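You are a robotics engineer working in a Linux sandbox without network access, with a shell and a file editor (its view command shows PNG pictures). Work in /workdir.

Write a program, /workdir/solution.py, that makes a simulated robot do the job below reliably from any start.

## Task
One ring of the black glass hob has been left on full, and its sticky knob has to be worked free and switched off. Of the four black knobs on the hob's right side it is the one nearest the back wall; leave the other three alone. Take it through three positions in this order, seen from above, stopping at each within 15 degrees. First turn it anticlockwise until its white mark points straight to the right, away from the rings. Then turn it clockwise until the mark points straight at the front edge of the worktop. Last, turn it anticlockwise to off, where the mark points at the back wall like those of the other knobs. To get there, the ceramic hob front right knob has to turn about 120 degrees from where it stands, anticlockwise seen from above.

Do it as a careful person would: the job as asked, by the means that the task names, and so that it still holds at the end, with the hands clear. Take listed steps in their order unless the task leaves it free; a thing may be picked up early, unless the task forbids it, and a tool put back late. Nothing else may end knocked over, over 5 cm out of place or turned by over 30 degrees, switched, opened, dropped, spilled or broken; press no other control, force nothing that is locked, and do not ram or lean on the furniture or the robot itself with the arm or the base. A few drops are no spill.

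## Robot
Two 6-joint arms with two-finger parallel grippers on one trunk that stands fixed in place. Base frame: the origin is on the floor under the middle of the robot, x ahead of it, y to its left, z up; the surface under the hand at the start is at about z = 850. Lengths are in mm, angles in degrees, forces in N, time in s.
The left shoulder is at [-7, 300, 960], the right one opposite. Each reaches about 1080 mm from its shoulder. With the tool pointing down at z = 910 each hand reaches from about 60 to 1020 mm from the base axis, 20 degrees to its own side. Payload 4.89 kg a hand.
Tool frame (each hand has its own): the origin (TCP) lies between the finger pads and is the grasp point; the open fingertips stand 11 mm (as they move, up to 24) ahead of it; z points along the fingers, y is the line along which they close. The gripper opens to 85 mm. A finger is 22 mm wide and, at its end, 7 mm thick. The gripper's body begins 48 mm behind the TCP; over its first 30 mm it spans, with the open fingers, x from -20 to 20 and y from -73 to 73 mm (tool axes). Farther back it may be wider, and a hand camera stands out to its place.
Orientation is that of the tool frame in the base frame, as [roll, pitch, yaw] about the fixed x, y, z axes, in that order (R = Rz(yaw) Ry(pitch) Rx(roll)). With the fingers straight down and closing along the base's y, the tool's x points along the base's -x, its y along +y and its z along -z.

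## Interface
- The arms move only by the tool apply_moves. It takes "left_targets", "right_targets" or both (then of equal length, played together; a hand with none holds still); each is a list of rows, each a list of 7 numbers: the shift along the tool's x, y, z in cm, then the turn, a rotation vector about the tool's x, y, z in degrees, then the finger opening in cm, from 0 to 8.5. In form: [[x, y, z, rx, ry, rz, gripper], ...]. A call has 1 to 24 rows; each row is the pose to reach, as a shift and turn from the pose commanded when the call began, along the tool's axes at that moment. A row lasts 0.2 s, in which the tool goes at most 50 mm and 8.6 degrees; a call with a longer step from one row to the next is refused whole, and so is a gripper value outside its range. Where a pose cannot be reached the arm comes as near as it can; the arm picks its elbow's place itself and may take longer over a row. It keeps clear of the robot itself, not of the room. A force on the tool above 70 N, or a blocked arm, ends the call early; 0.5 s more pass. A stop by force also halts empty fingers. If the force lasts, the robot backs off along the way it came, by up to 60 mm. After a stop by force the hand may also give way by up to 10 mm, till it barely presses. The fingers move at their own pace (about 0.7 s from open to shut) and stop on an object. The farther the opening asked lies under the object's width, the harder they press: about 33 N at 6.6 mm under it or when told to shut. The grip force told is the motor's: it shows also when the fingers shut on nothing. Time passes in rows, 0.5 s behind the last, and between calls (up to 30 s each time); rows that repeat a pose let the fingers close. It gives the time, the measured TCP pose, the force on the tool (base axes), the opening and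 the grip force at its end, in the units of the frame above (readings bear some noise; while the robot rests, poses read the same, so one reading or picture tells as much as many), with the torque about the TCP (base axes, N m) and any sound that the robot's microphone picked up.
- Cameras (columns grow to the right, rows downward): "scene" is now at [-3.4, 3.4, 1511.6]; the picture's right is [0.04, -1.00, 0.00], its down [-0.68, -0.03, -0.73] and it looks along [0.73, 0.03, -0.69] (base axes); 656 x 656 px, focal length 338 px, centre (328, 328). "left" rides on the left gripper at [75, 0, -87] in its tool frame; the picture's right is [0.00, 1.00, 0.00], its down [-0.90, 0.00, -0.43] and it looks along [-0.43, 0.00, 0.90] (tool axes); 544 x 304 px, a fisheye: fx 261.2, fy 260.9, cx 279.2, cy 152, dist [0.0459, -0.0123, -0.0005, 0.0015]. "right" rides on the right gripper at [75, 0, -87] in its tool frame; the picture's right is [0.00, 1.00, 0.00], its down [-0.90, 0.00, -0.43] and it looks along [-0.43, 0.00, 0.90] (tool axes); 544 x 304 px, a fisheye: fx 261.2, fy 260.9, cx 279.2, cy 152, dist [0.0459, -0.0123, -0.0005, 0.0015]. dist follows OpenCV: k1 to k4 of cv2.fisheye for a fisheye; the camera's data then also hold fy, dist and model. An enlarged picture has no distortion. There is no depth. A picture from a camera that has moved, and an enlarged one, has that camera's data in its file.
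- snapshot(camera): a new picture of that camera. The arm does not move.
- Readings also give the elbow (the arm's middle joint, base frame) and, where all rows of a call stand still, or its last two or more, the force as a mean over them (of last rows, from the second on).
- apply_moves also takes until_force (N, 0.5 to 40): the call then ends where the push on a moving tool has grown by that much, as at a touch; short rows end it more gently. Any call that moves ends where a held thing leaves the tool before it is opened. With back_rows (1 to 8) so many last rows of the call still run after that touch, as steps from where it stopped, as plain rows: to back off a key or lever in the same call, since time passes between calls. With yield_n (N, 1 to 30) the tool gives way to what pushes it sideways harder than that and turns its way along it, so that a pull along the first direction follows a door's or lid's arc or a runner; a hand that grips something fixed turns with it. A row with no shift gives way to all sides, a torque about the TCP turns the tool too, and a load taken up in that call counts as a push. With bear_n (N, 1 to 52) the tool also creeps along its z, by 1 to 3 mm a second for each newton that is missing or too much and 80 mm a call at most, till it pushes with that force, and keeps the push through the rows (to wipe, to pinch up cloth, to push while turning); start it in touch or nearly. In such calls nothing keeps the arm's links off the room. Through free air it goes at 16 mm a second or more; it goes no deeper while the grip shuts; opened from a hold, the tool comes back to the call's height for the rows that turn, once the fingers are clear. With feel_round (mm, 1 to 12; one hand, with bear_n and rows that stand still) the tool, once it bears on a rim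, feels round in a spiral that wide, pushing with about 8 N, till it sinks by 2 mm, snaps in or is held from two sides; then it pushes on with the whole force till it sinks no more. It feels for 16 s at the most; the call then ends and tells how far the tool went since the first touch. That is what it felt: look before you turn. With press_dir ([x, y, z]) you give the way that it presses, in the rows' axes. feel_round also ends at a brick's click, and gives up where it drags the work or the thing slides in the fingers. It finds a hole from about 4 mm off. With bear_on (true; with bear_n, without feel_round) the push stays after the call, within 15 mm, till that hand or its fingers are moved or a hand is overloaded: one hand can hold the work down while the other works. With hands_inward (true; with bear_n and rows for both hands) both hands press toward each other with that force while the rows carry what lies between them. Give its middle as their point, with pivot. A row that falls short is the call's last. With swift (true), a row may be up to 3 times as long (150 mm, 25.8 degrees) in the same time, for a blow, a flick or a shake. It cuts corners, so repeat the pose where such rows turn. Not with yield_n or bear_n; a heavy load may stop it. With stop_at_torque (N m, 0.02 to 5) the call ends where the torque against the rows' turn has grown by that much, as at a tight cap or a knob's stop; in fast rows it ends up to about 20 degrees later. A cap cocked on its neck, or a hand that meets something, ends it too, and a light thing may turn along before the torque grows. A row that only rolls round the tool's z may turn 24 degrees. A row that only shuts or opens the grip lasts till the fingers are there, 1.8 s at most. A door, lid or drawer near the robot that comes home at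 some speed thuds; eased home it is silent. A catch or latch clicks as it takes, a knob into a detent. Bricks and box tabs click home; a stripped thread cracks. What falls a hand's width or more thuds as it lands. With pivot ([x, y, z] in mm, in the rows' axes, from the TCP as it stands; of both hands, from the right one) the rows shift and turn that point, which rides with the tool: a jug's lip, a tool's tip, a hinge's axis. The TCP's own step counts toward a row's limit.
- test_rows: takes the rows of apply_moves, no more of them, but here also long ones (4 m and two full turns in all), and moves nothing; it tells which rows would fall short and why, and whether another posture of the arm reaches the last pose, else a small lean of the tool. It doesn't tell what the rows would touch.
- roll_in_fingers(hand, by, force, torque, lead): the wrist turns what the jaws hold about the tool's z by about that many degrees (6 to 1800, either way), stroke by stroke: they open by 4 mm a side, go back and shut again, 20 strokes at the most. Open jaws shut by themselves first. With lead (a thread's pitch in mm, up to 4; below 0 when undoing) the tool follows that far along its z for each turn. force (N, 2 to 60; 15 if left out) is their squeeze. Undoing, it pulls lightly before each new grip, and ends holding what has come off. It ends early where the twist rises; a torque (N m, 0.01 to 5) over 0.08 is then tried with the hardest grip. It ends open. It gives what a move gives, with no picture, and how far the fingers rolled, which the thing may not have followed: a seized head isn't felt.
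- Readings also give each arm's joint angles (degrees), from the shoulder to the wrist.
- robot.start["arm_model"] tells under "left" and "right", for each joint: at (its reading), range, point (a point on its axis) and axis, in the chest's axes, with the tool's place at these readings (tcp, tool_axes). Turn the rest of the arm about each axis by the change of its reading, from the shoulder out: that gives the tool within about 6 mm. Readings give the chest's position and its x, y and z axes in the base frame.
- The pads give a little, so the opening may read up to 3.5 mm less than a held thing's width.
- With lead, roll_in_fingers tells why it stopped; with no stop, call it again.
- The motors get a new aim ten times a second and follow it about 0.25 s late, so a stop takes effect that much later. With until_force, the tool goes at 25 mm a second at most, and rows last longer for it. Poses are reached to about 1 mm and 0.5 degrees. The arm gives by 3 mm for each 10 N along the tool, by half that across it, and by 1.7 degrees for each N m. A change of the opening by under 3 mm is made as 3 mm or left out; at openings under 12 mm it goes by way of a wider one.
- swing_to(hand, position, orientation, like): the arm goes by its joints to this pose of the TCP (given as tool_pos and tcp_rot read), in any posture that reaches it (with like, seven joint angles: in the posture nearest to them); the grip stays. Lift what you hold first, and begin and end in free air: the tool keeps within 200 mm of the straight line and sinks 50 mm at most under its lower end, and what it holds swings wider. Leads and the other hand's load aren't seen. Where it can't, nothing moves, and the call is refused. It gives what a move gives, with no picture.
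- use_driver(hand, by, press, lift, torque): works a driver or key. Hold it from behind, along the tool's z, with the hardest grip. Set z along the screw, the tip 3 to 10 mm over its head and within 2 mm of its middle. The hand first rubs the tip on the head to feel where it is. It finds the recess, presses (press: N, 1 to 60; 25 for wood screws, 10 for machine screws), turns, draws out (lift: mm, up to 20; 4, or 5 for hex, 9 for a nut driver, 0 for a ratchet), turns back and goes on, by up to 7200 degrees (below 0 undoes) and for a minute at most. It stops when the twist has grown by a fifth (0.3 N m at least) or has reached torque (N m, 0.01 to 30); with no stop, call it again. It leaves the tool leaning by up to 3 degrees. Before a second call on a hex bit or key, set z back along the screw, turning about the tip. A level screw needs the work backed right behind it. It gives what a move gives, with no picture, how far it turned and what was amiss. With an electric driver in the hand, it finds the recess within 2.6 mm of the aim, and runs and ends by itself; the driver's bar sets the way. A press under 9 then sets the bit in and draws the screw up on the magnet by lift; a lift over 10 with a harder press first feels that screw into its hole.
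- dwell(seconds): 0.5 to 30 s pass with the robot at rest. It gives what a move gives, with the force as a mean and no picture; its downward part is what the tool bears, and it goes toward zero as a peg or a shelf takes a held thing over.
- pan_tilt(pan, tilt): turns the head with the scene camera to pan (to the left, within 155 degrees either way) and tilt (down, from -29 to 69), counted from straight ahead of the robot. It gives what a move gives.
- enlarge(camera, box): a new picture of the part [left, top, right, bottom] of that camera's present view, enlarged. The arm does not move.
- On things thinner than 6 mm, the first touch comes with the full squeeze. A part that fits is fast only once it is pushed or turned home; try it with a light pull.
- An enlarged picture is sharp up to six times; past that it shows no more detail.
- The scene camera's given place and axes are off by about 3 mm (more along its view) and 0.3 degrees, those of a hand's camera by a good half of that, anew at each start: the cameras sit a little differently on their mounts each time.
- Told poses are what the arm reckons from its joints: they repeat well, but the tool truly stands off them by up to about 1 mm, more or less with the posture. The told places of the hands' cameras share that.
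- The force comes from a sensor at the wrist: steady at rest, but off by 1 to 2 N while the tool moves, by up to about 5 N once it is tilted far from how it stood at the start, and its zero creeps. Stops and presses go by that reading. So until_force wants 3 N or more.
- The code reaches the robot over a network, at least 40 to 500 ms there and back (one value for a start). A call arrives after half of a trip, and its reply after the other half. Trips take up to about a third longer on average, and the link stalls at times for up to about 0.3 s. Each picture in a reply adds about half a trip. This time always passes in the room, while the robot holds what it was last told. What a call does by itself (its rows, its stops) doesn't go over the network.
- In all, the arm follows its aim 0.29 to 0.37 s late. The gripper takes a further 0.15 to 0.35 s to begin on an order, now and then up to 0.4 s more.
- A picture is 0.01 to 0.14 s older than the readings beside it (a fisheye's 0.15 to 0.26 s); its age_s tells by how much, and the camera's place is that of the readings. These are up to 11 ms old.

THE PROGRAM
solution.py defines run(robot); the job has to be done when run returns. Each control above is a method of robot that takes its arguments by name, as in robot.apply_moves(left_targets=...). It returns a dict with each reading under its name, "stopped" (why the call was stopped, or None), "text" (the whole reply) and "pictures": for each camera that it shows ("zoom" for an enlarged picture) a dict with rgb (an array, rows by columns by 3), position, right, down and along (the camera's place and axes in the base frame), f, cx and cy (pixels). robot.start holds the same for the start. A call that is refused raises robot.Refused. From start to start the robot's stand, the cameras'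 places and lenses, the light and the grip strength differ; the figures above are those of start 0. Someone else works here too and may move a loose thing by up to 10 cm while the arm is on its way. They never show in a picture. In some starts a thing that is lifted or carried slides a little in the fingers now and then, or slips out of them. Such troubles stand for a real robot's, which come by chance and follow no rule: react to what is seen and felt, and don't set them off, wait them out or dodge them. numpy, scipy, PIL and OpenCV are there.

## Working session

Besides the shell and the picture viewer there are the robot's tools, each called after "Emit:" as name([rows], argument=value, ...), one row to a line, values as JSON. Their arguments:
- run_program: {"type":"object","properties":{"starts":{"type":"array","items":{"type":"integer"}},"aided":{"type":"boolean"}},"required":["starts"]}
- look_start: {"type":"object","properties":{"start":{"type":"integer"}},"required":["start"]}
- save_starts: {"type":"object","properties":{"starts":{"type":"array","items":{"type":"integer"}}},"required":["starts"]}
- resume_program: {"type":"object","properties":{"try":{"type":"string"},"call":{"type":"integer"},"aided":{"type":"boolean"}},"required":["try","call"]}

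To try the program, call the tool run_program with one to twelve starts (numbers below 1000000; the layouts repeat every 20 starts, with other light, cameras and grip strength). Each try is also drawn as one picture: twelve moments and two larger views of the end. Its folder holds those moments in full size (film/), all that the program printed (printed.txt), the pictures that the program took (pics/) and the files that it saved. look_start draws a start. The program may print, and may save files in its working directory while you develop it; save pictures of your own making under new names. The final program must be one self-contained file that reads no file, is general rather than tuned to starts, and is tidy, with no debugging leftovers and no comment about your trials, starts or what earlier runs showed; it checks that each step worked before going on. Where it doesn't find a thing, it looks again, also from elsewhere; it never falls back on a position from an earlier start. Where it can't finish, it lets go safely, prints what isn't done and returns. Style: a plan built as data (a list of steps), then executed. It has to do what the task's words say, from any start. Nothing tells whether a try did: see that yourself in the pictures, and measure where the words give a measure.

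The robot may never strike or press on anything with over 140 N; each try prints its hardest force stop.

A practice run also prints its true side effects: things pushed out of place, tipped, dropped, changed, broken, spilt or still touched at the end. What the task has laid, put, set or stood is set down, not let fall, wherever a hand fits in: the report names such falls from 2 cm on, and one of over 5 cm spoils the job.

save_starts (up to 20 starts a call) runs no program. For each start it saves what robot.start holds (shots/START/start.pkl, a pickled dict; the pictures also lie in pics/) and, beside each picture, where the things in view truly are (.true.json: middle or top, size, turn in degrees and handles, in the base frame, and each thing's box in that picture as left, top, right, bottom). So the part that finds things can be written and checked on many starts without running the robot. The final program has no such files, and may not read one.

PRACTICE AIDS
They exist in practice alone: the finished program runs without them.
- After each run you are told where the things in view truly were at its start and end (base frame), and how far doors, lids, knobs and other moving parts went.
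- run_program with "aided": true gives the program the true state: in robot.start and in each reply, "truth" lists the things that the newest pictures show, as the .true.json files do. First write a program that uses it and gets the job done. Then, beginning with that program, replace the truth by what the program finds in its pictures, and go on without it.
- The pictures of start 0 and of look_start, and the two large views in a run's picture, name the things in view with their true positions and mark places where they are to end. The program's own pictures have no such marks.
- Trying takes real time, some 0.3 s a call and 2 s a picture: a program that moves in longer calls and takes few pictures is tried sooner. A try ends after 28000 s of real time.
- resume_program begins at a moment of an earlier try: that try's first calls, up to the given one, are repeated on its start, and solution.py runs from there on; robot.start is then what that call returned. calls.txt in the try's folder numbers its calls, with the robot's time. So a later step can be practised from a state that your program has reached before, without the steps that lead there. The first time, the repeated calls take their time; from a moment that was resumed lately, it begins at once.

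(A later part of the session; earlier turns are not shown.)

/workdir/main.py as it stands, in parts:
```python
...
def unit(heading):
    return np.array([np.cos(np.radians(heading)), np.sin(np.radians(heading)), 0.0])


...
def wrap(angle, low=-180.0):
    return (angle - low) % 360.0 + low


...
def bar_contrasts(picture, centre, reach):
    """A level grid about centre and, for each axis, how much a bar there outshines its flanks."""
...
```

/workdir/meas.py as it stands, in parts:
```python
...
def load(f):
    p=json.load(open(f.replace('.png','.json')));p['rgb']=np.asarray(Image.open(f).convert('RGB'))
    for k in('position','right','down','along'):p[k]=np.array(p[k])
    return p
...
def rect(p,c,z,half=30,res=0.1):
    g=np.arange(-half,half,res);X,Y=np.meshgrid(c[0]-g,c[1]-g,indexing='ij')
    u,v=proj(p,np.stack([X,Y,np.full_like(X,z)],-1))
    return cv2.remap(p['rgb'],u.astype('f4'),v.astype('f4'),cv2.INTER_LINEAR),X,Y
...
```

Emit:
run_program(starts=[101,122,143,164,185,207,229,250,271,292,315,339])

```text
start 101: the program ran to its end; ended at 68 s after 39 calls; force stops 0; side effects: none; picture: runs/006_start101/film.png
truly, at the start (base frame, mm): ceramic hob front right knob middle [804.0, -142.0, 865.0], turned to 210.0 degrees (shut 0.0, open 210.0); ceramic hob front left knob middle [630.0, -142.0, 865.0], turned to 0.0 degrees (shut 0.0, open 210.0); ceramic hob back left knob middle [688.0, -142.0, 865.0], turned to 0.0 degrees (shut 0.0, open 210.0); ceramic hob back right knob middle [746.0, -142.0, 865.0], turned to 0.0 degrees (shut 0.0, open 210.0); cooker hood visor middle [689.0, 112.0, 1509.0], slid to 0.0 (shut 0.0, open 90.0); cooker hood fan slider middle [630.0, 132.0, 1579.0], slid to 0.0 (shut 0.0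, open 48.0); oven mode dial middle [542.0, 264.0, 736.0], turned to 0.0 degrees (shut 0.0, open 180.0); cooker hood light slider middle [630.0, 205.0, 1579.0], slid to 0.0 (shut 0.0, open 32.0)
truly, at the end (base frame, mm): ceramic hob front right knob middle [804.0, -142.0, 865.0], turned to 0.0 degrees (shut 0.0, open 210.0); ceramic hob back left knob middle [688.0, -142.0, 865.0], turned to 0.0 degrees (shut 0.0, open 210.0); ceramic hob back right knob middle [746.0, -142.0, 865.0], turned to 0.0 degrees (shut 0.0, open 210.0); ceramic hob front left knob middle [630.0, -142.0, 865.0], turned to 0.0 degrees (shut 0.0, open 210.0); oven temperature dial middle [541.0, -51.0, 736.0], turned to 0.0 degrees (shut 0.0, open 270.0); cooker hood visor middle [689.0, 112.0, 1509.0], slid to 0.0 (shut 0.0, open 90.0); oven mode dial middle [542.0, 264.0, 736.0], turned to 0.0 degrees (shut 0.0, open 180.0)
truly, parts that move: ceramic hob front right knob turns from 0 (shut) to 210 (open) degrees: 210 at the start, 0 to 210 on the way, 0 at the end; ceramic hob front left knob turns from 0 (shut) to 210 (open) degrees: 0 at the start, 0 to 0 on the way, 0 at the end; ceramic hob back left knob turns from 0 (shut) to 210 (open) degrees: 0 at the start, 0 to 0 on the way, 0 at the end; ceramic hob back right knob turns from 0 (shut) to 210 (open) degrees: 0 at the start, 0 to 0 on the way, 0 at the end; cooker hood visor slides from 0 (shut) to 90 (open) mm: 0 at the start, 0 to 0 on the way, 0 at the end; cooker hood fan slider slides from 0 (shut) to 48 (open) mm: 0 at the start, 0 to 0 on the way, 0 at the end; oven mode dial turns from 0 (shut) to 180 (open) degrees: 0 at the start, 0 to 0 on the way, 0 at the end; cooker hood light slider slides from 0 (shut) to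 32 (open) mm: 0 at the start, 0 to 0 on the way, 0 at the end
find the four knobs
measure the knob nearest the wall
grip the knob
turn the mark anticlockwise to the right
  the mark stands 91.7 degrees clockwise from off
turn the mark clockwise to the front
  the mark stands 178.7 degrees clockwise from off
turn the mark anticlockwise to off
  the mark stands 0.2 degrees clockwise from off
let go of the knob
confirm that the knob is off
  the marks, front to back, stand at [0.1, 0.1, 0.0, -0.1]
Done: the knob is off and the hand is clear.

start 122: the program ran to its end; ended at 92 s after 42 calls; force stops 0; side effects: none; picture: runs/006_start122/film.png
truly, at the start (base frame, mm): ceramic hob front right knob middle [754.0, -142.0, 865.0], turned to 210.0 degrees (shut 0.0, open 210.0); cooker hood visor middle [639.0, 112.0, 1509.0], slid to 0.0 (shut 0.0, open 90.0); ceramic hob front left knob middle [580.0, -142.0, 865.0], turned to 0.0 degrees (shut 0.0, open 210.0); cooker hood fan slider middle [580.0, 132.0, 1579.0], slid to 0.0 (shut 0.0, open 48.0); ceramic hob back left knob middle [638.0, -142.0, 865.0], turned to 0.0 degrees (shut 0.0, open 210.0); cooker hood light slider middle [580.0, 205.0, 1579.0], slid to 0.0 (shut 0.0, open 32.0); ceramic hob back right knob middle [696.0, -142.0, 865.0], turned to 0.0 degrees (shut 0.0, open 210.0)
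truly, at the end (base frame, mm): ceramic hob front right knob middle [754.0, -142.0, 865.0], turned to 0.0 degrees (shut 0.0, open 210.0); ceramic hob back left knob middle [638.0, -142.0, 865.0], turned to 0.0 degrees (shut 0.0, open 210.0); ceramic hob back right knob middle [696.0, -142.0, 865.0], turned to 0.0 degrees (shut 0.0, open 210.0); ceramic hob front left knob middle [580.0, -142.0, 865.0], turned to 0.0 degrees (shut 0.0, open 210.0); oven temperature dial middle [491.0, -51.0, 736.0], turned to 0.0 degrees (shut 0.0, open 270.0); cooker hood visor middle [639.0, 112.0, 1509.0], slid to 0.0 (shut 0.0, open 90.0); cooker hood fan slider middle [580.0, 132.0, 1579.0], slid to 0.0 (shut 0.0, open 48.0); cooker hood light slider middle [580.0, 205.0, 1579.0], slid to 0.0 (shut 0.0, open 32.0)
truly, parts that move: ceramic hob front right knob turns from 0 (shut) to 210 (open) degrees: 210 at the start, -0 to 210 on the way, 0 at the end; cooker hood visor slides from 0 (shut) to 90 (open) mm: 0 at the start, 0 to 0 on the way, 0 at the end; ceramic hob front left knob turns from 0 (shut) to 210 (open) degrees: 0 at the start, 0 to 0 on the way, 0 at the end; cooker hood fan slider slides from 0 (shut) to 48 (open) mm: 0 at the start, 0 to 0 on the way, 0 at the end; ceramic hob back left knob turns from 0 (shut) to 210 (open) degrees: 0 at the start, 0 to 0 on the way, 0 at the end; cooker hood light slider slides from 0 (shut) to 32 (open) mm: 0 at the start, 0 to 0 on the way, 0 at the end; ceramic hob back right knob turns from 0 (shut) to 210 (open) degrees: 0 at the start, 0 to 0 on the way, 0 at the end; oven temperature dial turns from 0 (shut) to 270 (open) degrees: 0 at the start, 0 to 0 on the way, 0 at the end
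find the four knobs
measure the knob nearest the wall
grip the knob
turn the mark anticlockwise to the right
  the mark stands 90.8 degrees clockwise from off
turn the mark clockwise to the front
  the mark stands 178.6 degrees clockwise from off
turn the mark anticlockwise to off
  the mark stands 0.7 degrees clockwise from off
let go of the knob
confirm that the knob is off
  the marks, front to back, stand at [-0.0, -0.0, 0.1, -0.0]
Done: the knob is off and the hand is clear.

start 143: the program ran to its end; ended at 92 s after 41 calls; force stops 0; side effects: none; picture: runs/006_start143/film.png
truly, at the start (base frame, mm): ceramic hob front right knob middle [754.0, -192.0, 865.0], turned to 210.0 degrees (shut 0.0, open 210.0); cooker hood visor middle [639.0, 62.0, 1509.0], slid to 0.0 (shut 0.0, open 90.0); ceramic hob front left knob middle [580.0, -192.0, 865.0], turned to 0.0 degrees (shut 0.0, open 210.0); ceramic hob back left knob middle [638.0, -192.0, 865.0], turned to 0.0 degrees (shut 0.0, open 210.0)
truly, at the end (base frame, mm): ceramic hob front right knob middle [754.0, -192.0, 865.0], turned to 0.0 degrees (shut 0.0, open 210.0); ceramic hob back left knob middle [638.0, -192.0, 865.0], turned to 0.0 degrees (shut 0.0, open 210.0); ceramic hob back right knob middle [696.0, -192.0, 865.0], turned to 0.0 degrees (shut 0.0, open 210.0); ceramic hob front left knob middle [580.0, -192.0, 865.0], turned to 0.0 degrees (shut 0.0, open 210.0); oven temperature dial middle [492.0, -101.0, 736.0], turned to 0.0 degrees (shut 0.0, open 270.0); cooker hood visor middle [639.0, 62.0, 1509.0], slid to 0.0 (shut 0.0, open 90.0); cooker hood fan slider middle [580.0, 82.0, 1579.0], slid to 0.0 (shut 0.0, open 48.0); cooker hood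 light slider middle [580.0, 155.0, 1579.0], slid to 0.0 (shut 0.0, open 32.0)
truly, parts that move: ceramic hob front right knob turns from 0 (shut) to 210 (open) degrees: 210 at the start, 0 to 210 on the way, 0 at the end; cooker hood visor slides from 0 (shut) to 90 (open) mm: 0 at the start, 0 to 0 on the way, 0 at the end; ceramic hob front left knob turns from 0 (shut) to 210 (open) degrees: 0 at the start, 0 to 0 on the way, 0 at the end; ceramic hob back left knob turns from 0 (shut) to 210 (open) degrees: 0 at the start, 0 to 0 on the way, 0 at the end; cooker hood fan slider slides from 0 (shut) to 48 (open) mm: 0 at the start, 0 to 0 on the way, 0 at the end; cooker hood light slider slides from 0 (shut) to 32 (open) mm: 0 at the start, 0 to 0 on the way, 0 at the end; ceramic hob back right knob turns from 0 (shut) to 210 (open) degrees: 0 at the start, 0 to 0 on the way, 0 at the end; oven temperature dial turns from 0 (shut) to 270 (open) degrees: 0 at the start, 0 to 0 on the way, 0 at the end
find the four knobs
measure the knob nearest the wall
grip the knob
turn the mark anticlockwise to the right
  the mark stands 91.0 degrees clockwise from off
turn the mark clockwise to the front
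  the mark stands 179.2 degrees clockwise from off
turn the mark anticlockwise to off
  the mark stands 0.6 degrees clockwise from off
let go of the knob
confirm that the knob is off
  the marks, front to back, stand at [0.0, 0.0, 0.2, -0.0]
Done: the knob is off and the hand is clear.

start 164: the program ran to its end; ended at 71 s after 42 calls; force stops 0; side effects: none; picture: runs/006_start164/film.png
truly, at the start (base frame, mm): ceramic hob front right knob middle [804.0, -142.0, 865.0], turned to 210.0 degrees (shut 0.0, open 210.0); ceramic hob front left knob middle [630.0, -142.0, 865.0], turned to 0.0 degrees (shut 0.0, open 210.0); ceramic hob back left knob middle [688.0, -142.0, 865.0], turned to 0.0 degrees (shut 0.0, open 210.0); ceramic hob back right knob middle [746.0, -142.0, 865.0], turned to 0.0 degrees (shut 0.0, open 210.0); oven temperature dial middle [542.0, -51.0, 736.0], turned to 0.0 degrees (shut 0.0, open 270.0); cooker hood visor middle [689.0, 112.0, 1509.0], slid to 0.0 (shut 0.0, open 90.0)
truly, at the end (base frame, mm): ceramic hob front right knob middle [804.0, -142.0, 865.0], turned to 0.2 degrees (shut 0.0, open 210.0); ceramic hob back left knob middle [688.0, -142.0, 865.0], turned to 0.0 degrees (shut 0.0, open 210.0); ceramic hob back right knob middle [746.0, -142.0, 865.0], turned to 0.0 degrees (shut 0.0, open 210.0); ceramic hob front left knob middle [630.0, -142.0, 865.0], turned to 0.0 degrees (shut 0.0, open 210.0); oven temperature dial middle [542.0, -51.0, 736.0], turned to 0.0 degrees (shut 0.0, open 270.0); cooker hood visor middle [689.0, 112.0, 1509.0], slid to 0.0 (shut 0.0, open 90.0)
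truly, parts that move: ceramic hob front right knob turns from 0 (shut) to 210 (open) degrees: 210 at the start, 0.2 to 210 on the way, 0.2 at the end; ceramic hob front left knob turns from 0 (shut) to 210 (open) degrees: 0 at the start, 0 to 0 on the way, 0 at the end; ceramic hob back left knob turns from 0 (shut) to 210 (open) degrees: 0 at the start, 0 to 0 on the way, 0 at the end; ceramic hob back right knob turns from 0 (shut) to 210 (open) degrees: 0 at the start, 0 to 0 on the way, 0 at the end; oven temperature dial turns from 0 (shut) to 270 (open) degrees: 0 at the start, 0 to 0 on the way, 0 at the end; cooker hood visor slides from 0 (shut) to 90 (open) mm: 0 at the start, 0 to 0 on the way, 0 at the end
find the four knobs
measure the knob nearest the wall
grip the knob
turn the mark anticlockwise to the right
  the mark stands 90.4 degrees clockwise from off
turn the mark clockwise to the front
  the mark stands 179.8 degrees clockwise from off
turn the mark anticlockwise to off
  the mark stands 0.6 degrees clockwise from off
let go of the knob
confirm that the knob is off
  the marks, front to back, stand at [-0.3, 0.4, -0.5, 0.2]
Done: the knob is off and the hand is clear.

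start 185: the program ran to its end; ended at 90 s after 41 calls; force stops 0; side effects: none; picture: runs/006_start185/film.png
truly, at the start (base frame, mm): ceramic hob front right knob middle [754.0, -142.0, 865.0], turned to 210.0 degrees (shut 0.0, open 210.0); ceramic hob front left knob middle [580.0, -142.0, 865.0], turned to 0.0 degrees (shut 0.0, open 210.0); ceramic hob back left knob middle [638.0, -142.0, 865.0], turned to 0.0 degrees (shut 0.0, open 210.0); ceramic hob back right knob middle [696.0, -142.0, 865.0], turned to 0.0 degrees (shut 0.0, open 210.0); oven mode dial middle [492.0, 264.0, 736.0], turned to 0.0 degrees (shut 0.0, open 180.0)
truly, at the end (base frame, mm): ceramic hob front right knob middle [754.0, -142.0, 865.0], turned to 0.0 degrees (shut 0.0, open 210.0); ceramic hob back left knob middle [638.0, -142.0, 865.0], turned to 0.0 degrees (shut 0.0, open 210.0); ceramic hob back right knob middle [696.0, -142.0, 865.0], turned to 0.0 degrees (shut 0.0, open 210.0); ceramic hob front left knob middle [580.0, -142.0, 865.0], turned to 0.0 degrees (shut 0.0, open 210.0); oven temperature dial middle [491.0, -51.0, 736.0], turned to 0.0 degrees (shut 0.0, open 270.0); cooker hood visor middle [639.0, 112.0, 1509.0], slid to 0.0 (shut 0.0, open 90.0); oven mode dial middle [492.0, 264.0, 736.0], turned to 0.0 degrees (shut 0.0, open 180.0)
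truly, parts that move: ceramic hob front right knob turns from 0 (shut) to 210 (open) degrees: 210 at the start, -0 to 210 on the way, 0 at the end; ceramic hob front left knob turns from 0 (shut) to 210 (open) degrees: 0 at the start, 0 to 0 on the way, 0 at the end; ceramic hob back left knob turns from 0 (shut) to 210 (open) degrees: 0 at the start, 0 to 0 on the way, 0 at the end; ceramic hob back right knob turns from 0 (shut) to 210 (open) degrees: 0 at the start, 0 to 0 on the way, 0 at the end; oven mode dial turns from 0 (shut) to 180 (open) degrees: 0 at the start, 0 to 0 on the way, 0 at the end; cooker hood visor slides from 0 (shut) to 90 (open) mm: 0 at the start, 0 to 0 on the way, 0 at the end; oven temperature dial turns from 0 (shut) to 270 (open) degrees: 0 at the start, 0 to 0 on the way, 0 at the end
find the four knobs
measure the knob nearest the wall
grip the knob
turn the mark anticlockwise to the right
  the mark stands 90.7 degrees clockwise from off
turn the mark clockwise to the front
  the mark stands 178.5 degrees clockwise from off
turn the mark anticlockwise to off
  the mark stands 0.3 degrees clockwise from off
let go of the knob
confirm that the knob is off
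  the marks, front to back, stand at [0.2, -0.0, -0.5, -0.1]
Done: the knob is off and the hand is clear.

start 207: the program ran to its end; ended at 73 s after 42 calls; force stops 0; side effects: none; picture: runs/006_start207/film.png
truly, at the start (base frame, mm): ceramic hob front right knob middle [804.0, -142.0, 865.0], turned to 210.0 degrees (shut 0.0, open 210.0); cooker hood visor middle [689.0, 112.0, 1509.0], slid to 0.0 (shut 0.0, open 90.0); cooker hood fan slider middle [630.0, 132.0, 1579.0], slid to 0.0 (shut 0.0, open 48.0); ceramic hob front left knob middle [630.0, -142.0, 865.0], turned to 0.0 degrees (shut 0.0, open 210.0)
truly, at the end (base frame, mm): ceramic hob front right knob middle [804.0, -142.0, 865.0], turned to 0.0 degrees (shut 0.0, open 210.0); ceramic hob back left knob middle [688.0, -142.0, 865.0], turned to 0.0 degrees (shut 0.0, open 210.0); ceramic hob back right knob middle [746.0, -142.0, 865.0], turned to 0.0 degrees (shut 0.0, open 210.0); ceramic hob front left knob middle [630.0, -142.0, 865.0], turned to 0.0 degrees (shut 0.0, open 210.0); oven temperature dial middle [542.0, -51.0, 736.0], turned to 0.0 degrees (shut 0.0, open 270.0); cooker hood visor middle [689.0, 112.0, 1509.0], slid to 0.0 (shut 0.0, open 90.0); cooker hood fan slider middle [630.0, 132.0, 1579.0], slid to 0.0 (shut 0.0, open 48.0)
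truly, parts that move: ceramic hob front right knob turns from 0 (shut) to 210 (open) degrees: 210 at the start, -0 to 210 on the way, 0 at the end; cooker hood visor slides from 0 (shut) to 90 (open) mm: 0 at the start, 0 to 0 on the way, 0 at the end; cooker hood fan slider slides from 0 (shut) to 48 (open) mm: 0 at the start, 0 to 0 on the way, 0 at the end; ceramic hob front left knob turns from 0 (shut) to 210 (open) degrees: 0 at the start, 0 to 0 on the way, 0 at the end; ceramic hob back left knob turns from 0 (shut) to 210 (open) degrees: 0 at the start, 0 to 0 on the way, 0 at the end; ceramic hob back right knob turns from 0 (shut) to 210 (open) degrees: 0 at the start, 0 to 0 on the way, 0 at the end; oven temperature dial turns from 0 (shut) to 270 (open) degrees: 0 at the start, 0 to 0 on the way, 0 at the end
find the four knobs
measure the knob nearest the wall
grip the knob
turn the mark anticlockwise to the right
  the mark stands 91.3 degrees clockwise from off
turn the mark clockwise to the front
  the mark stands 178.9 degrees clockwise from off
turn the mark anticlockwise to off
  the mark stands 0.4 degrees clockwise from off
let go of the knob
confirm that the knob is off
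  the marks, front to back, stand at [0.1, 0.0, -0.6, 0.1]
Done: the knob is off and the hand is clear.

start 229: the program ran to its end; ended at 76 s after 41 calls; force stops 0; side effects: none; picture: runs/006_start229/film.png
truly, at the start (base frame, mm): ceramic hob front right knob middle [754.0, -192.0, 865.0], turned to 210.0 degrees (shut 0.0, open 210.0); cooker hood visor middle [639.0, 62.0, 1509.0], slid to 0.0 (shut 0.0, open 90.0); ceramic hob front left knob middle [580.0, -192.0, 865.0], turned to 0.0 degrees (shut 0.0, open 210.0); ceramic hob back left knob middle [638.0, -192.0, 865.0], turned to 0.0 degrees (shut 0.0, open 210.0); ceramic hob back right knob middle [696.0, -192.0, 865.0], turned to 0.0 degrees (shut 0.0, open 210.0); oven mode dial middle [492.0, 214.0, 736.0], turned to 0.0 degrees (shut 0.0, open 180.0)
truly, at the end (base frame, mm): ceramic hob front right knob middle [754.0, -192.0, 865.0], turned to 0.0 degrees (shut 0.0, open 210.0); ceramic hob back left knob middle [638.0, -192.0, 865.0], turned to 0.0 degrees (shut 0.0, open 210.0); ceramic hob back right knob middle [696.0, -192.0, 865.0], turned to 0.0 degrees (shut 0.0, open 210.0); ceramic hob front left knob middle [580.0, -192.0, 865.0], turned to 0.0 degrees (shut 0.0, open 210.0); oven temperature dial middle [491.0, -101.0, 736.0], turned to 0.0 degrees (shut 0.0, open 270.0); cooker hood visor middle [639.0, 62.0, 1509.0], slid to 0.0 (shut 0.0, open 90.0); oven mode dial middle [492.0, 214.0, 736.0], turned to 0.0 degrees (shut 0.0, open 180.0)
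truly, parts that move: ceramic hob front right knob turns from 0 (shut) to 210 (open) degrees: 210 at the start, -0 to 210 on the way, 0 at the end; cooker hood visor slides from 0 (shut) to 90 (open) mm: 0 at the start, 0 to 0 on the way, 0 at the end; ceramic hob front left knob turns from 0 (shut) to 210 (open) degrees: 0 at the start, 0 to 0 on the way, 0 at the end; ceramic hob back left knob turns from 0 (shut) to 210 (open) degrees: 0 at the start, 0 to 0 on the way, 0 at the end; ceramic hob back right knob turns from 0 (shut) to 210 (open) degrees: 0 at the start, 0 to 0 on the way, 0 at the end; oven mode dial turns from 0 (shut) to 180 (open) degrees: 0 at the start, 0 to 0 on the way, 0 at the end; oven temperature dial turns from 0 (shut) to 270 (open) degrees: 0 at the start, 0 to 0 on the way, 0 at the end
find the four knobs
measure the knob nearest the wall
grip the knob
turn the mark anticlockwise to the right
  the mark stands 90.9 degrees clockwise from off
turn the mark clockwise to the front
  the mark stands 179.7 degrees clockwise from off
turn the mark anticlockwise to off
  the mark stands 0.4 degrees clockwise from off
let go of the knob
confirm that the knob is off
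  the marks, front to back, stand at [-0.4, 0.1, -0.3, -0.0]
Done: the knob is off and the hand is clear.

start 250: the program ran to its end; ended at 77 s after 42 calls; force stops 0; side effects: none; picture: runs/006_start250/film.png
truly, at the start (base frame, mm): ceramic hob front right knob middle [804.0, -142.0, 865.0], turned to 210.0 degrees (shut 0.0, open 210.0); ceramic hob front left knob middle [630.0, -142.0, 865.0], turned to 0.0 degrees (shut 0.0, open 210.0); ceramic hob back left knob middle [688.0, -142.0, 865.0], turned to 0.0 degrees (shut 0.0, open 210.0); cooker hood visor middle [689.0, 112.0, 1509.0], slid to 0.0 (shut 0.0, open 90.0); ceramic hob back right knob middle [746.0, -142.0, 865.0], turned to 0.0 degrees (shut 0.0, open 210.0)
truly, at the end (base frame, mm): ceramic hob front right knob middle [804.0, -142.0, 865.0], turned to 0.0 degrees (shut 0.0, open 210.0); ceramic hob back left knob middle [688.0, -142.0, 865.0], turned to 0.0 degrees (shut 0.0, open 210.0); ceramic hob back right knob middle [746.0, -142.0, 865.0], turned to 0.0 degrees (shut 0.0, open 210.0); ceramic hob front left knob middle [630.0, -142.0, 865.0], turned to 0.0 degrees (shut 0.0, open 210.0); oven temperature dial middle [541.0, -51.0, 736.0], turned to 0.0 degrees (shut 0.0, open 270.0); cooker hood visor middle [689.0, 112.0, 1509.0], slid to 0.0 (shut 0.0, open 90.0)
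truly, parts that move: ceramic hob front right knob turns from 0 (shut) to 210 (open) degrees: 210 at the start, -0 to 210 on the way, 0 at the end; ceramic hob front left knob turns from 0 (shut) to 210 (open) degrees: 0 at the start, 0 to 0 on the way, 0 at the end; ceramic hob back left knob turns from 0 (shut) to 210 (open) degrees: 0 at the start, 0 to 0 on the way, 0 at the end; cooker hood visor slides from 0 (shut) to 90 (open) mm: 0 at the start, 0 to 0 on the way, 0 at the end; ceramic hob back right knob turns from 0 (shut) to 210 (open) degrees: 0 at the start, 0 to 0 on the way, 0 at the end; oven temperature dial turns from 0 (shut) to 270 (open) degrees: 0 at the start, 0 to 0 on the way, 0 at the end
find the four knobs
measure the knob nearest the wall
grip the knob
turn the mark anticlockwise to the right
  the mark stands 91.4 degrees clockwise from off
turn the mark clockwise to the front
  the mark stands 179.2 degrees clockwise from off
turn the mark anticlockwise to off
  the mark stands 0.3 degrees clockwise from off
let go of the knob
confirm that the knob is off
  the marks, front to back, stand at [0.0, 0.1, 0.0, 0.2]
Done: the knob is off and the hand is clear.

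start 271: the program ran to its end; ended at 72 s after 42 calls; force stops 0; side effects: none; picture: runs/006_start271/film.png
truly, at the start (base frame, mm): ceramic hob front right knob middle [754.0, -142.0, 865.0], turned to 210.0 degrees (shut 0.0, open 210.0); cooker hood visor middle [639.0, 112.0, 1509.0], slid to 0.0 (shut 0.0, open 90.0); ceramic hob front left knob middle [580.0, -142.0, 865.0], turned to 0.0 degrees (shut 0.0, open 210.0); cooker hood fan slider middle [580.0, 132.0, 1579.0], slid to 0.0 (shut 0.0, open 48.0); ceramic hob back left knob middle [638.0, -142.0, 865.0], turned to 0.0 degrees (shut 0.0, open 210.0); cooker hood light slider middle [580.0, 205.0, 1579.0], slid to 0.0 (shut 0.0, open 32.0)
truly, at the end (base frame, mm): ceramic hob front right knob middle [754.0, -142.0, 865.0], turned to 0.0 degrees (shut 0.0, open 210.0); ceramic hob back left knob middle [638.0, -142.0, 865.0], turned to 0.0 degrees (shut 0.0, open 210.0); ceramic hob back right knob middle [696.0, -142.0, 865.0], turned to 0.0 degrees (shut 0.0, open 210.0); ceramic hob front left knob middle [580.0, -142.0, 865.0], turned to 0.0 degrees (shut 0.0, open 210.0); oven temperature dial middle [492.0, -51.0, 736.0], turned to 0.0 degrees (shut 0.0, open 270.0); cooker hood visor middle [639.0, 112.0, 1509.0], slid to 0.0 (shut 0.0, open 90.0)
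truly, parts that move: ceramic hob front right knob turns from 0 (shut) to 210 (open) degrees: 210 at the start, 0 to 210 on the way, 0 at the end; cooker hood visor slides from 0 (shut) to 90 (open) mm: 0 at the start, 0 to 0 on the way, 0 at the end; ceramic hob front left knob turns from 0 (shut) to 210 (open) degrees: 0 at the start, 0 to 0 on the way, 0 at the end; cooker hood fan slider slides from 0 (shut) to 48 (open) mm: 0 at the start, 0 to 0 on the way, 0 at the end; ceramic hob back left knob turns from 0 (shut) to 210 (open) degrees: 0 at the start, 0 to 0 on the way, 0 at the end; cooker hood light slider slides from 0 (shut) to 32 (open) mm: 0 at the start, 0 to 0 on the way, 0 at the end; ceramic hob back right knob turns from 0 (shut) to 210 (open) degrees: 0 at the start, 0 to 0 on the way, 0 at the end; oven temperature dial turns from 0 (shut) to 270 (open) degrees: 0 at the start, 0 to 0 on the way, 0 at the end
find the four knobs
measure the knob nearest the wall
grip the knob
turn the mark anticlockwise to the right
  the mark stands 90.7 degrees clockwise from off
turn the mark clockwise to the front
  the mark stands 179.2 degrees clockwise from off
turn the mark anticlockwise to off
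  the mark stands 0.3 degrees clockwise from off
let go of the knob
confirm that the knob is off
  the marks, front to back, stand at [0.0, 0.2, 0.0, -0.1]
Done: the knob is off and the hand is clear.

start 292: the program ran to its end; ended at 70 s after 42 calls; force stops 0; side effects: none; picture: runs/006_start292/film.png
truly, at the start (base frame, mm): ceramic hob front right knob middle [754.0, -192.0, 865.0], turned to 210.0 degrees (shut 0.0, open 210.0); cooker hood visor middle [639.0, 62.0, 1509.0], slid to 0.0 (shut 0.0, open 90.0); ceramic hob front left knob middle [580.0, -192.0, 865.0], turned to 0.0 degrees (shut 0.0, open 210.0); ceramic hob back left knob middle [638.0, -192.0, 865.0], turned to 0.0 degrees (shut 0.0, open 210.0)
truly, at the end (base frame, mm): ceramic hob front right knob middle [754.0, -192.0, 865.0], turned to 0.0 degrees (shut 0.0, open 210.0); ceramic hob back left knob middle [638.0, -192.0, 865.0], turned to 0.0 degrees (shut 0.0, open 210.0); ceramic hob back right knob middle [696.0, -192.0, 865.0], turned to 0.0 degrees (shut 0.0, open 210.0); ceramic hob front left knob middle [580.0, -192.0, 865.0], turned to 0.0 degrees (shut 0.0, open 210.0); oven temperature dial middle [492.0, -101.0, 736.0], turned to 0.0 degrees (shut 0.0, open 270.0); cooker hood visor middle [639.0, 62.0, 1509.0], slid to 0.0 (shut 0.0, open 90.0); cooker hood fan slider middle [580.0, 82.0, 1579.0], slid to 0.0 (shut 0.0, open 48.0); cooker hood light slider middle [580.0, 155.0, 1579.0], slid to 0.0 (shut 0.0, open 32.0)
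truly, parts that move: ceramic hob front right knob turns from 0 (shut) to 210 (open) degrees: 210 at the start, 0 to 210 on the way, 0 at the end; cooker hood visor slides from 0 (shut) to 90 (open) mm: 0 at the start, 0 to 0 on the way, 0 at the end; ceramic hob front left knob turns from 0 (shut) to 210 (open) degrees: 0 at the start, 0 to 0 on the way, 0 at the end; ceramic hob back left knob turns from 0 (shut) to 210 (open) degrees: 0 at the start, 0 to 0 on the way, 0 at the end; cooker hood fan slider slides from 0 (shut) to 48 (open) mm: 0 at the start, 0 to 0 on the way, 0 at the end; cooker hood light slider slides from 0 (shut) to 32 (open) mm: 0 at the start, 0 to 0 on the way, 0 at the end; ceramic hob back right knob turns from 0 (shut) to 210 (open) degrees: 0 at the start, 0 to 0 on the way, 0 at the end; oven temperature dial turns from 0 (shut) to 270 (open) degrees: 0 at the start, 0 to 0 on the way, 0 at the end
find the four knobs
measure the knob nearest the wall
grip the knob
turn the mark anticlockwise to the right
  the mark stands 90.9 degrees clockwise from off
turn the mark clockwise to the front
  the mark stands 179.0 degrees clockwise from off
turn the mark anticlockwise to off
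  the mark stands 0.4 degrees clockwise from off
let go of the knob
confirm that the knob is off
  the marks, front to back, stand at [-0.2, -0.3, 0.0, 0.2]
Done: the knob is off and the hand is clear.

start 315: the program ran to its end; ended at 90 s after 42 calls; force stops 0; side effects: none; picture: runs/006_start315/film.png
truly, at the start (base frame, mm): ceramic hob front right knob middle [754.0, -142.0, 865.0], turned to 210.0 degrees (shut 0.0, open 210.0); ceramic hob front left knob middle [580.0, -142.0, 865.0], turned to 0.0 degrees (shut 0.0, open 210.0); ceramic hob back left knob middle [638.0, -142.0, 865.0], turned to 0.0 degrees (shut 0.0, open 210.0); ceramic hob back right knob middle [696.0, -142.0, 865.0], turned to 0.0 degrees (shut 0.0, open 210.0); cooker hood visor middle [639.0, 112.0, 1509.0], slid to 0.0 (shut 0.0, open 90.0); cooker hood fan slider middle [580.0, 132.0, 1579.0], slid to 0.0 (shut 0.0, open 48.0); cooker hood light slider middle [580.0, 205.0, 1579.0], slid to 0.0 (shut 0.0, open 32.0); black ladle middle [958.0, -635.0, 959.0], turned -67.0 degrees; wooden spoon middle [942.0, -627.0, 974.0], turned -46.0 degrees; black serving spoon middle [978.0, -624.0, 974.0], turned -100.0 degrees
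truly, at the end (base frame, mm): ceramic hob front right knob middle [754.0, -142.0, 865.0], turned to 0.0 degrees (shut 0.0, open 210.0); ceramic hob back left knob middle [638.0, -142.0, 865.0], turned to 0.0 degrees (shut 0.0, open 210.0); ceramic hob back right knob middle [696.0, -142.0, 865.0], turned to 0.0 degrees (shut 0.0, open 210.0); ceramic hob front left knob middle [580.0, -142.0, 865.0], turned to 0.0 degrees (shut 0.0, open 210.0); oven temperature dial middle [491.0, -51.0, 736.0], turned to 0.0 degrees (shut 0.0, open 270.0); cooker hood visor middle [639.0, 112.0, 1509.0], slid to 0.0 (shut 0.0, open 90.0)
truly, parts that move: ceramic hob front right knob turns from 0 (shut) to 210 (open) degrees: 210 at the start, -0 to 210 on the way, 0 at the end; ceramic hob front left knob turns from 0 (shut) to 210 (open) degrees: 0 at the start, 0 to 0 on the way, 0 at the end; ceramic hob back left knob turns from 0 (shut) to 210 (open) degrees: 0 at the start, 0 to 0 on the way, 0 at the end; ceramic hob back right knob turns from 0 (shut) to 210 (open) degrees: 0 at the start, 0 to 0 on the way, 0 at the end; cooker hood visor slides from 0 (shut) to 90 (open) mm: 0 at the start, 0 to 0 on the way, 0 at the end; cooker hood fan slider slides from 0 (shut) to 48 (open) mm: 0 at the start, 0 to 0 on the way, 0 at the end; cooker hood light slider slides from 0 (shut) to 32 (open) mm: 0 at the start, 0 to 0 on the way, 0 at the end; oven temperature dial turns from 0 (shut) to 270 (open) degrees: 0 at the start, 0 to 0 on the way, 0 at the end
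find the four knobs
measure the knob nearest the wall
grip the knob
turn the mark anticlockwise to the right
  the mark stands 90.2 degrees clockwise from off
turn the mark clockwise to the front
  the mark stands 178.3 degrees clockwise from off
turn the mark anticlockwise to off
  the mark stands 0.9 degrees clockwise from off
let go of the knob
confirm that the knob is off
  the marks, front to back, stand at [-0.0, 0.5, 0.1, 1.1]
Done: the knob is off and the hand is clear.

start 339: the program ran to its end; ended at 81 s after 42 calls; force stops 0; side effects: none; picture: runs/006_start339/film.png
truly, at the start (base frame, mm): ceramic hob front right knob middle [804.0, -192.0, 865.0], turned to 210.0 degrees (shut 0.0, open 210.0); ceramic hob front left knob middle [630.0, -192.0, 865.0], turned to 0.0 degrees (shut 0.0, open 210.0); ceramic hob back left knob middle [688.0, -192.0, 865.0], turned to 0.0 degrees (shut 0.0, open 210.0); ceramic hob back right knob middle [746.0, -192.0, 865.0], turned to 0.0 degrees (shut 0.0, open 210.0); cooker hood visor middle [689.0, 62.0, 1509.0], slid to 0.0 (shut 0.0, open 90.0)
truly, at the end (base frame, mm): ceramic hob front right knob middle [804.0, -192.0, 865.0], turned to 0.0 degrees (shut 0.0, open 210.0); ceramic hob back left knob middle [688.0, -192.0, 865.0], turned to 0.0 degrees (shut 0.0, open 210.0); ceramic hob back right knob middle [746.0, -192.0, 865.0], turned to 0.0 degrees (shut 0.0, open 210.0); ceramic hob front left knob middle [630.0, -192.0, 865.0], turned to 0.0 degrees (shut 0.0, open 210.0); oven temperature dial middle [542.0, -101.0, 736.0], turned to 0.0 degrees (shut 0.0, open 270.0); cooker hood visor middle [689.0, 62.0, 1509.0], slid to 0.0 (shut 0.0, open 90.0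); cooker hood fan slider middle [630.0, 82.0, 1579.0], slid to 0.0 (shut 0.0, open 48.0)
truly, parts that move: ceramic hob front right knob turns from 0 (shut) to 210 (open) degrees: 210 at the start, 0 to 210 on the way, 0 at the end; ceramic hob front left knob turns from 0 (shut) to 210 (open) degrees: 0 at the start, 0 to 0 on the way, 0 at the end; ceramic hob back left knob turns from 0 (shut) to 210 (open) degrees: 0 at the start, 0 to 0 on the way, 0 at the end; ceramic hob back right knob turns from 0 (shut) to 210 (open) degrees: 0 at the start, 0 to 0 on the way, 0 at the end; cooker hood visor slides from 0 (shut) to 90 (open) mm: 0 at the start, 0 to 0 on the way, 0 at the end; cooker hood fan slider slides from 0 (shut) to 48 (open) mm: 0 at the start, 0 to 0 on the way, 0 at the end; oven temperature dial turns from 0 (shut) to 270 (open) degrees: 0 at the start, 0 to 0 on the way, 0 at the end
find the four knobs
measure the knob nearest the wall
grip the knob
turn the mark anticlockwise to the right
  the mark stands 90.8 degrees clockwise from off
turn the mark clockwise to the front
  the mark stands 178.8 degrees clockwise from off
turn the mark anticlockwise to off
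  the mark stands 0.5 degrees clockwise from off
let go of the knob
confirm that the knob is off
  the marks, front to back, stand at [-0.2, -0.2, 0.2, -0.2]
Done: the knob is off and the hand is clear.
```

```bash
cd /workdir; cat > check.py <<'E'
import sys,glob,re,numpy as np,cv2
from PIL import Image
import main as M
from meas import load,rect
HUB={0:(754,-192),1:(804,-142),2:(754,-142),3:(754,-192),4:(804,-142),5:(754,-142),6:(754,-192),7:(804,-142),8:(754,-142),9:(754,-192),10:(804,-142),11:(754,-142),12:(754,-192),13:(804,-142),14:(754,-142),15:(754,-142),16:(754,-142),17:(754,-142),18:(754,-142),19:(804,-192)}
cols=[]
for d in sorted(glob.glob(f'runs/{sys.argv[1]}_start*')):
    n=int(d.split('start')[1]);c=HUB[n%20];hub=np.array([*c,875.])
    calls=[l.split()[-1] for l in open(d+'/calls.txt')]
    fs=sorted(glob.glob(d+'/pics/*zoom.png'))
    en=[i for i,x in enumerate(calls) if x=='enlarge']; assert len(en)==len(fs)
    stops=[fs[max(k for k,e in enumerate(en) if e<i)] for i,x in enumerate(calls) if x=='dwell']
    col=[]
    for f in [fs[5]]+stops+[fs[-1]]:
        im,_,_=rect(load(f),c,875,half=24,res=0.3);col.append(((im/255.)**.6*255).astype('uint8'))
    cv2.putText(col[0],str(n),(2,14),0,.5,(0,255,0));cols.append(np.vstack(col))
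    out=[]
    for k,f in enumerate(fs):
        p=load(f);slack=11 if k==0 else 5
        grid,C=M.bar_contrasts(p,hub,30);F=[]
        for a,cc in zip(M.BAR_AXES,C):
            for h in(a,a+180):
                near=np.linalg.norm(grid-hub-9.1*M.unit(h),axis=-1)<=slack;F.append((cc[near].max(),h))
        b=max(F);r=max(x[0] for x in F if abs(M.wrap(x[1]-b[1]))>50);out.append('%d/%d'%(b[0],r))
    print(n,' '.join(out))
Image.fromarray(np.hstack(cols)).save('pics/stops.png')
E
python check.py 006
```

```text
101 173/36 169/12 152/11 155/11 144/7 148/4 34/4 105/6 105/6 93/5 88/4 87/4 78/10 88/9 158/4
122 224/81 189/10 219/9 204/3 199/10 198/2 79/16 168/7 166/6 181/7 125/3 115/5 111/4 127/10 144/12 207/11
143 215/39 193/10 187/8 180/10 174/4 193/3 100/5 124/21 126/22 125/20 136/6 132/6 132/7 136/13 141/11 200/17
164 177/70 143/18 142/11 147/7 155/6 156/2 73/2 87/9 92/11 92/11 103/7 81/6 81/6 101/11 99/10 129/14
185 224/41 176/30 190/29 199/10 173/11 177/19 108/15 155/10 150/11 158/12 133/18 141/21 140/21 136/16 141/18 197/12
207 216/39 193/3 183/7 199/7 187/17 189/3 84/2 124/4 119/6 115/5 131/0 130/0 122/0 119/14 125/15 178/24
229 241/14 193/5 200/5 187/7 191/11 191/14 98/10 168/6 165/7 157/7 126/4 122/3 128/3 137/20 139/17 188/6
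250 175/75 138/0 133/0 135/0 120/9 154/4 89/2 74/5 65/1 68/1 90/5 89/0 86/0 109/17 106/15 129/22
271 234/234 217/2 193/1 194/1 180/10 190/4 112/7 135/6 133/7 151/9 132/3 137/3 129/2 166/30 158/12 211/15
292 197/120 182/1 160/0 182/2 174/19 163/5 94/6 125/6 118/6 120/6 119/0 120/0 118/1 129/20 138/24 172/39
315 205/205 184/39 184/35 181/34 184/12 185/25 56/12 133/7 132/7 125/6 89/12 92/13 102/13 93/13 103/11 162/8
339 109/2 179/15 191/11 192/4 173/9 189/3 121/9 134/6 106/4 108/4 126/10 129/10 134/10 139/17 151/15 181/23
```

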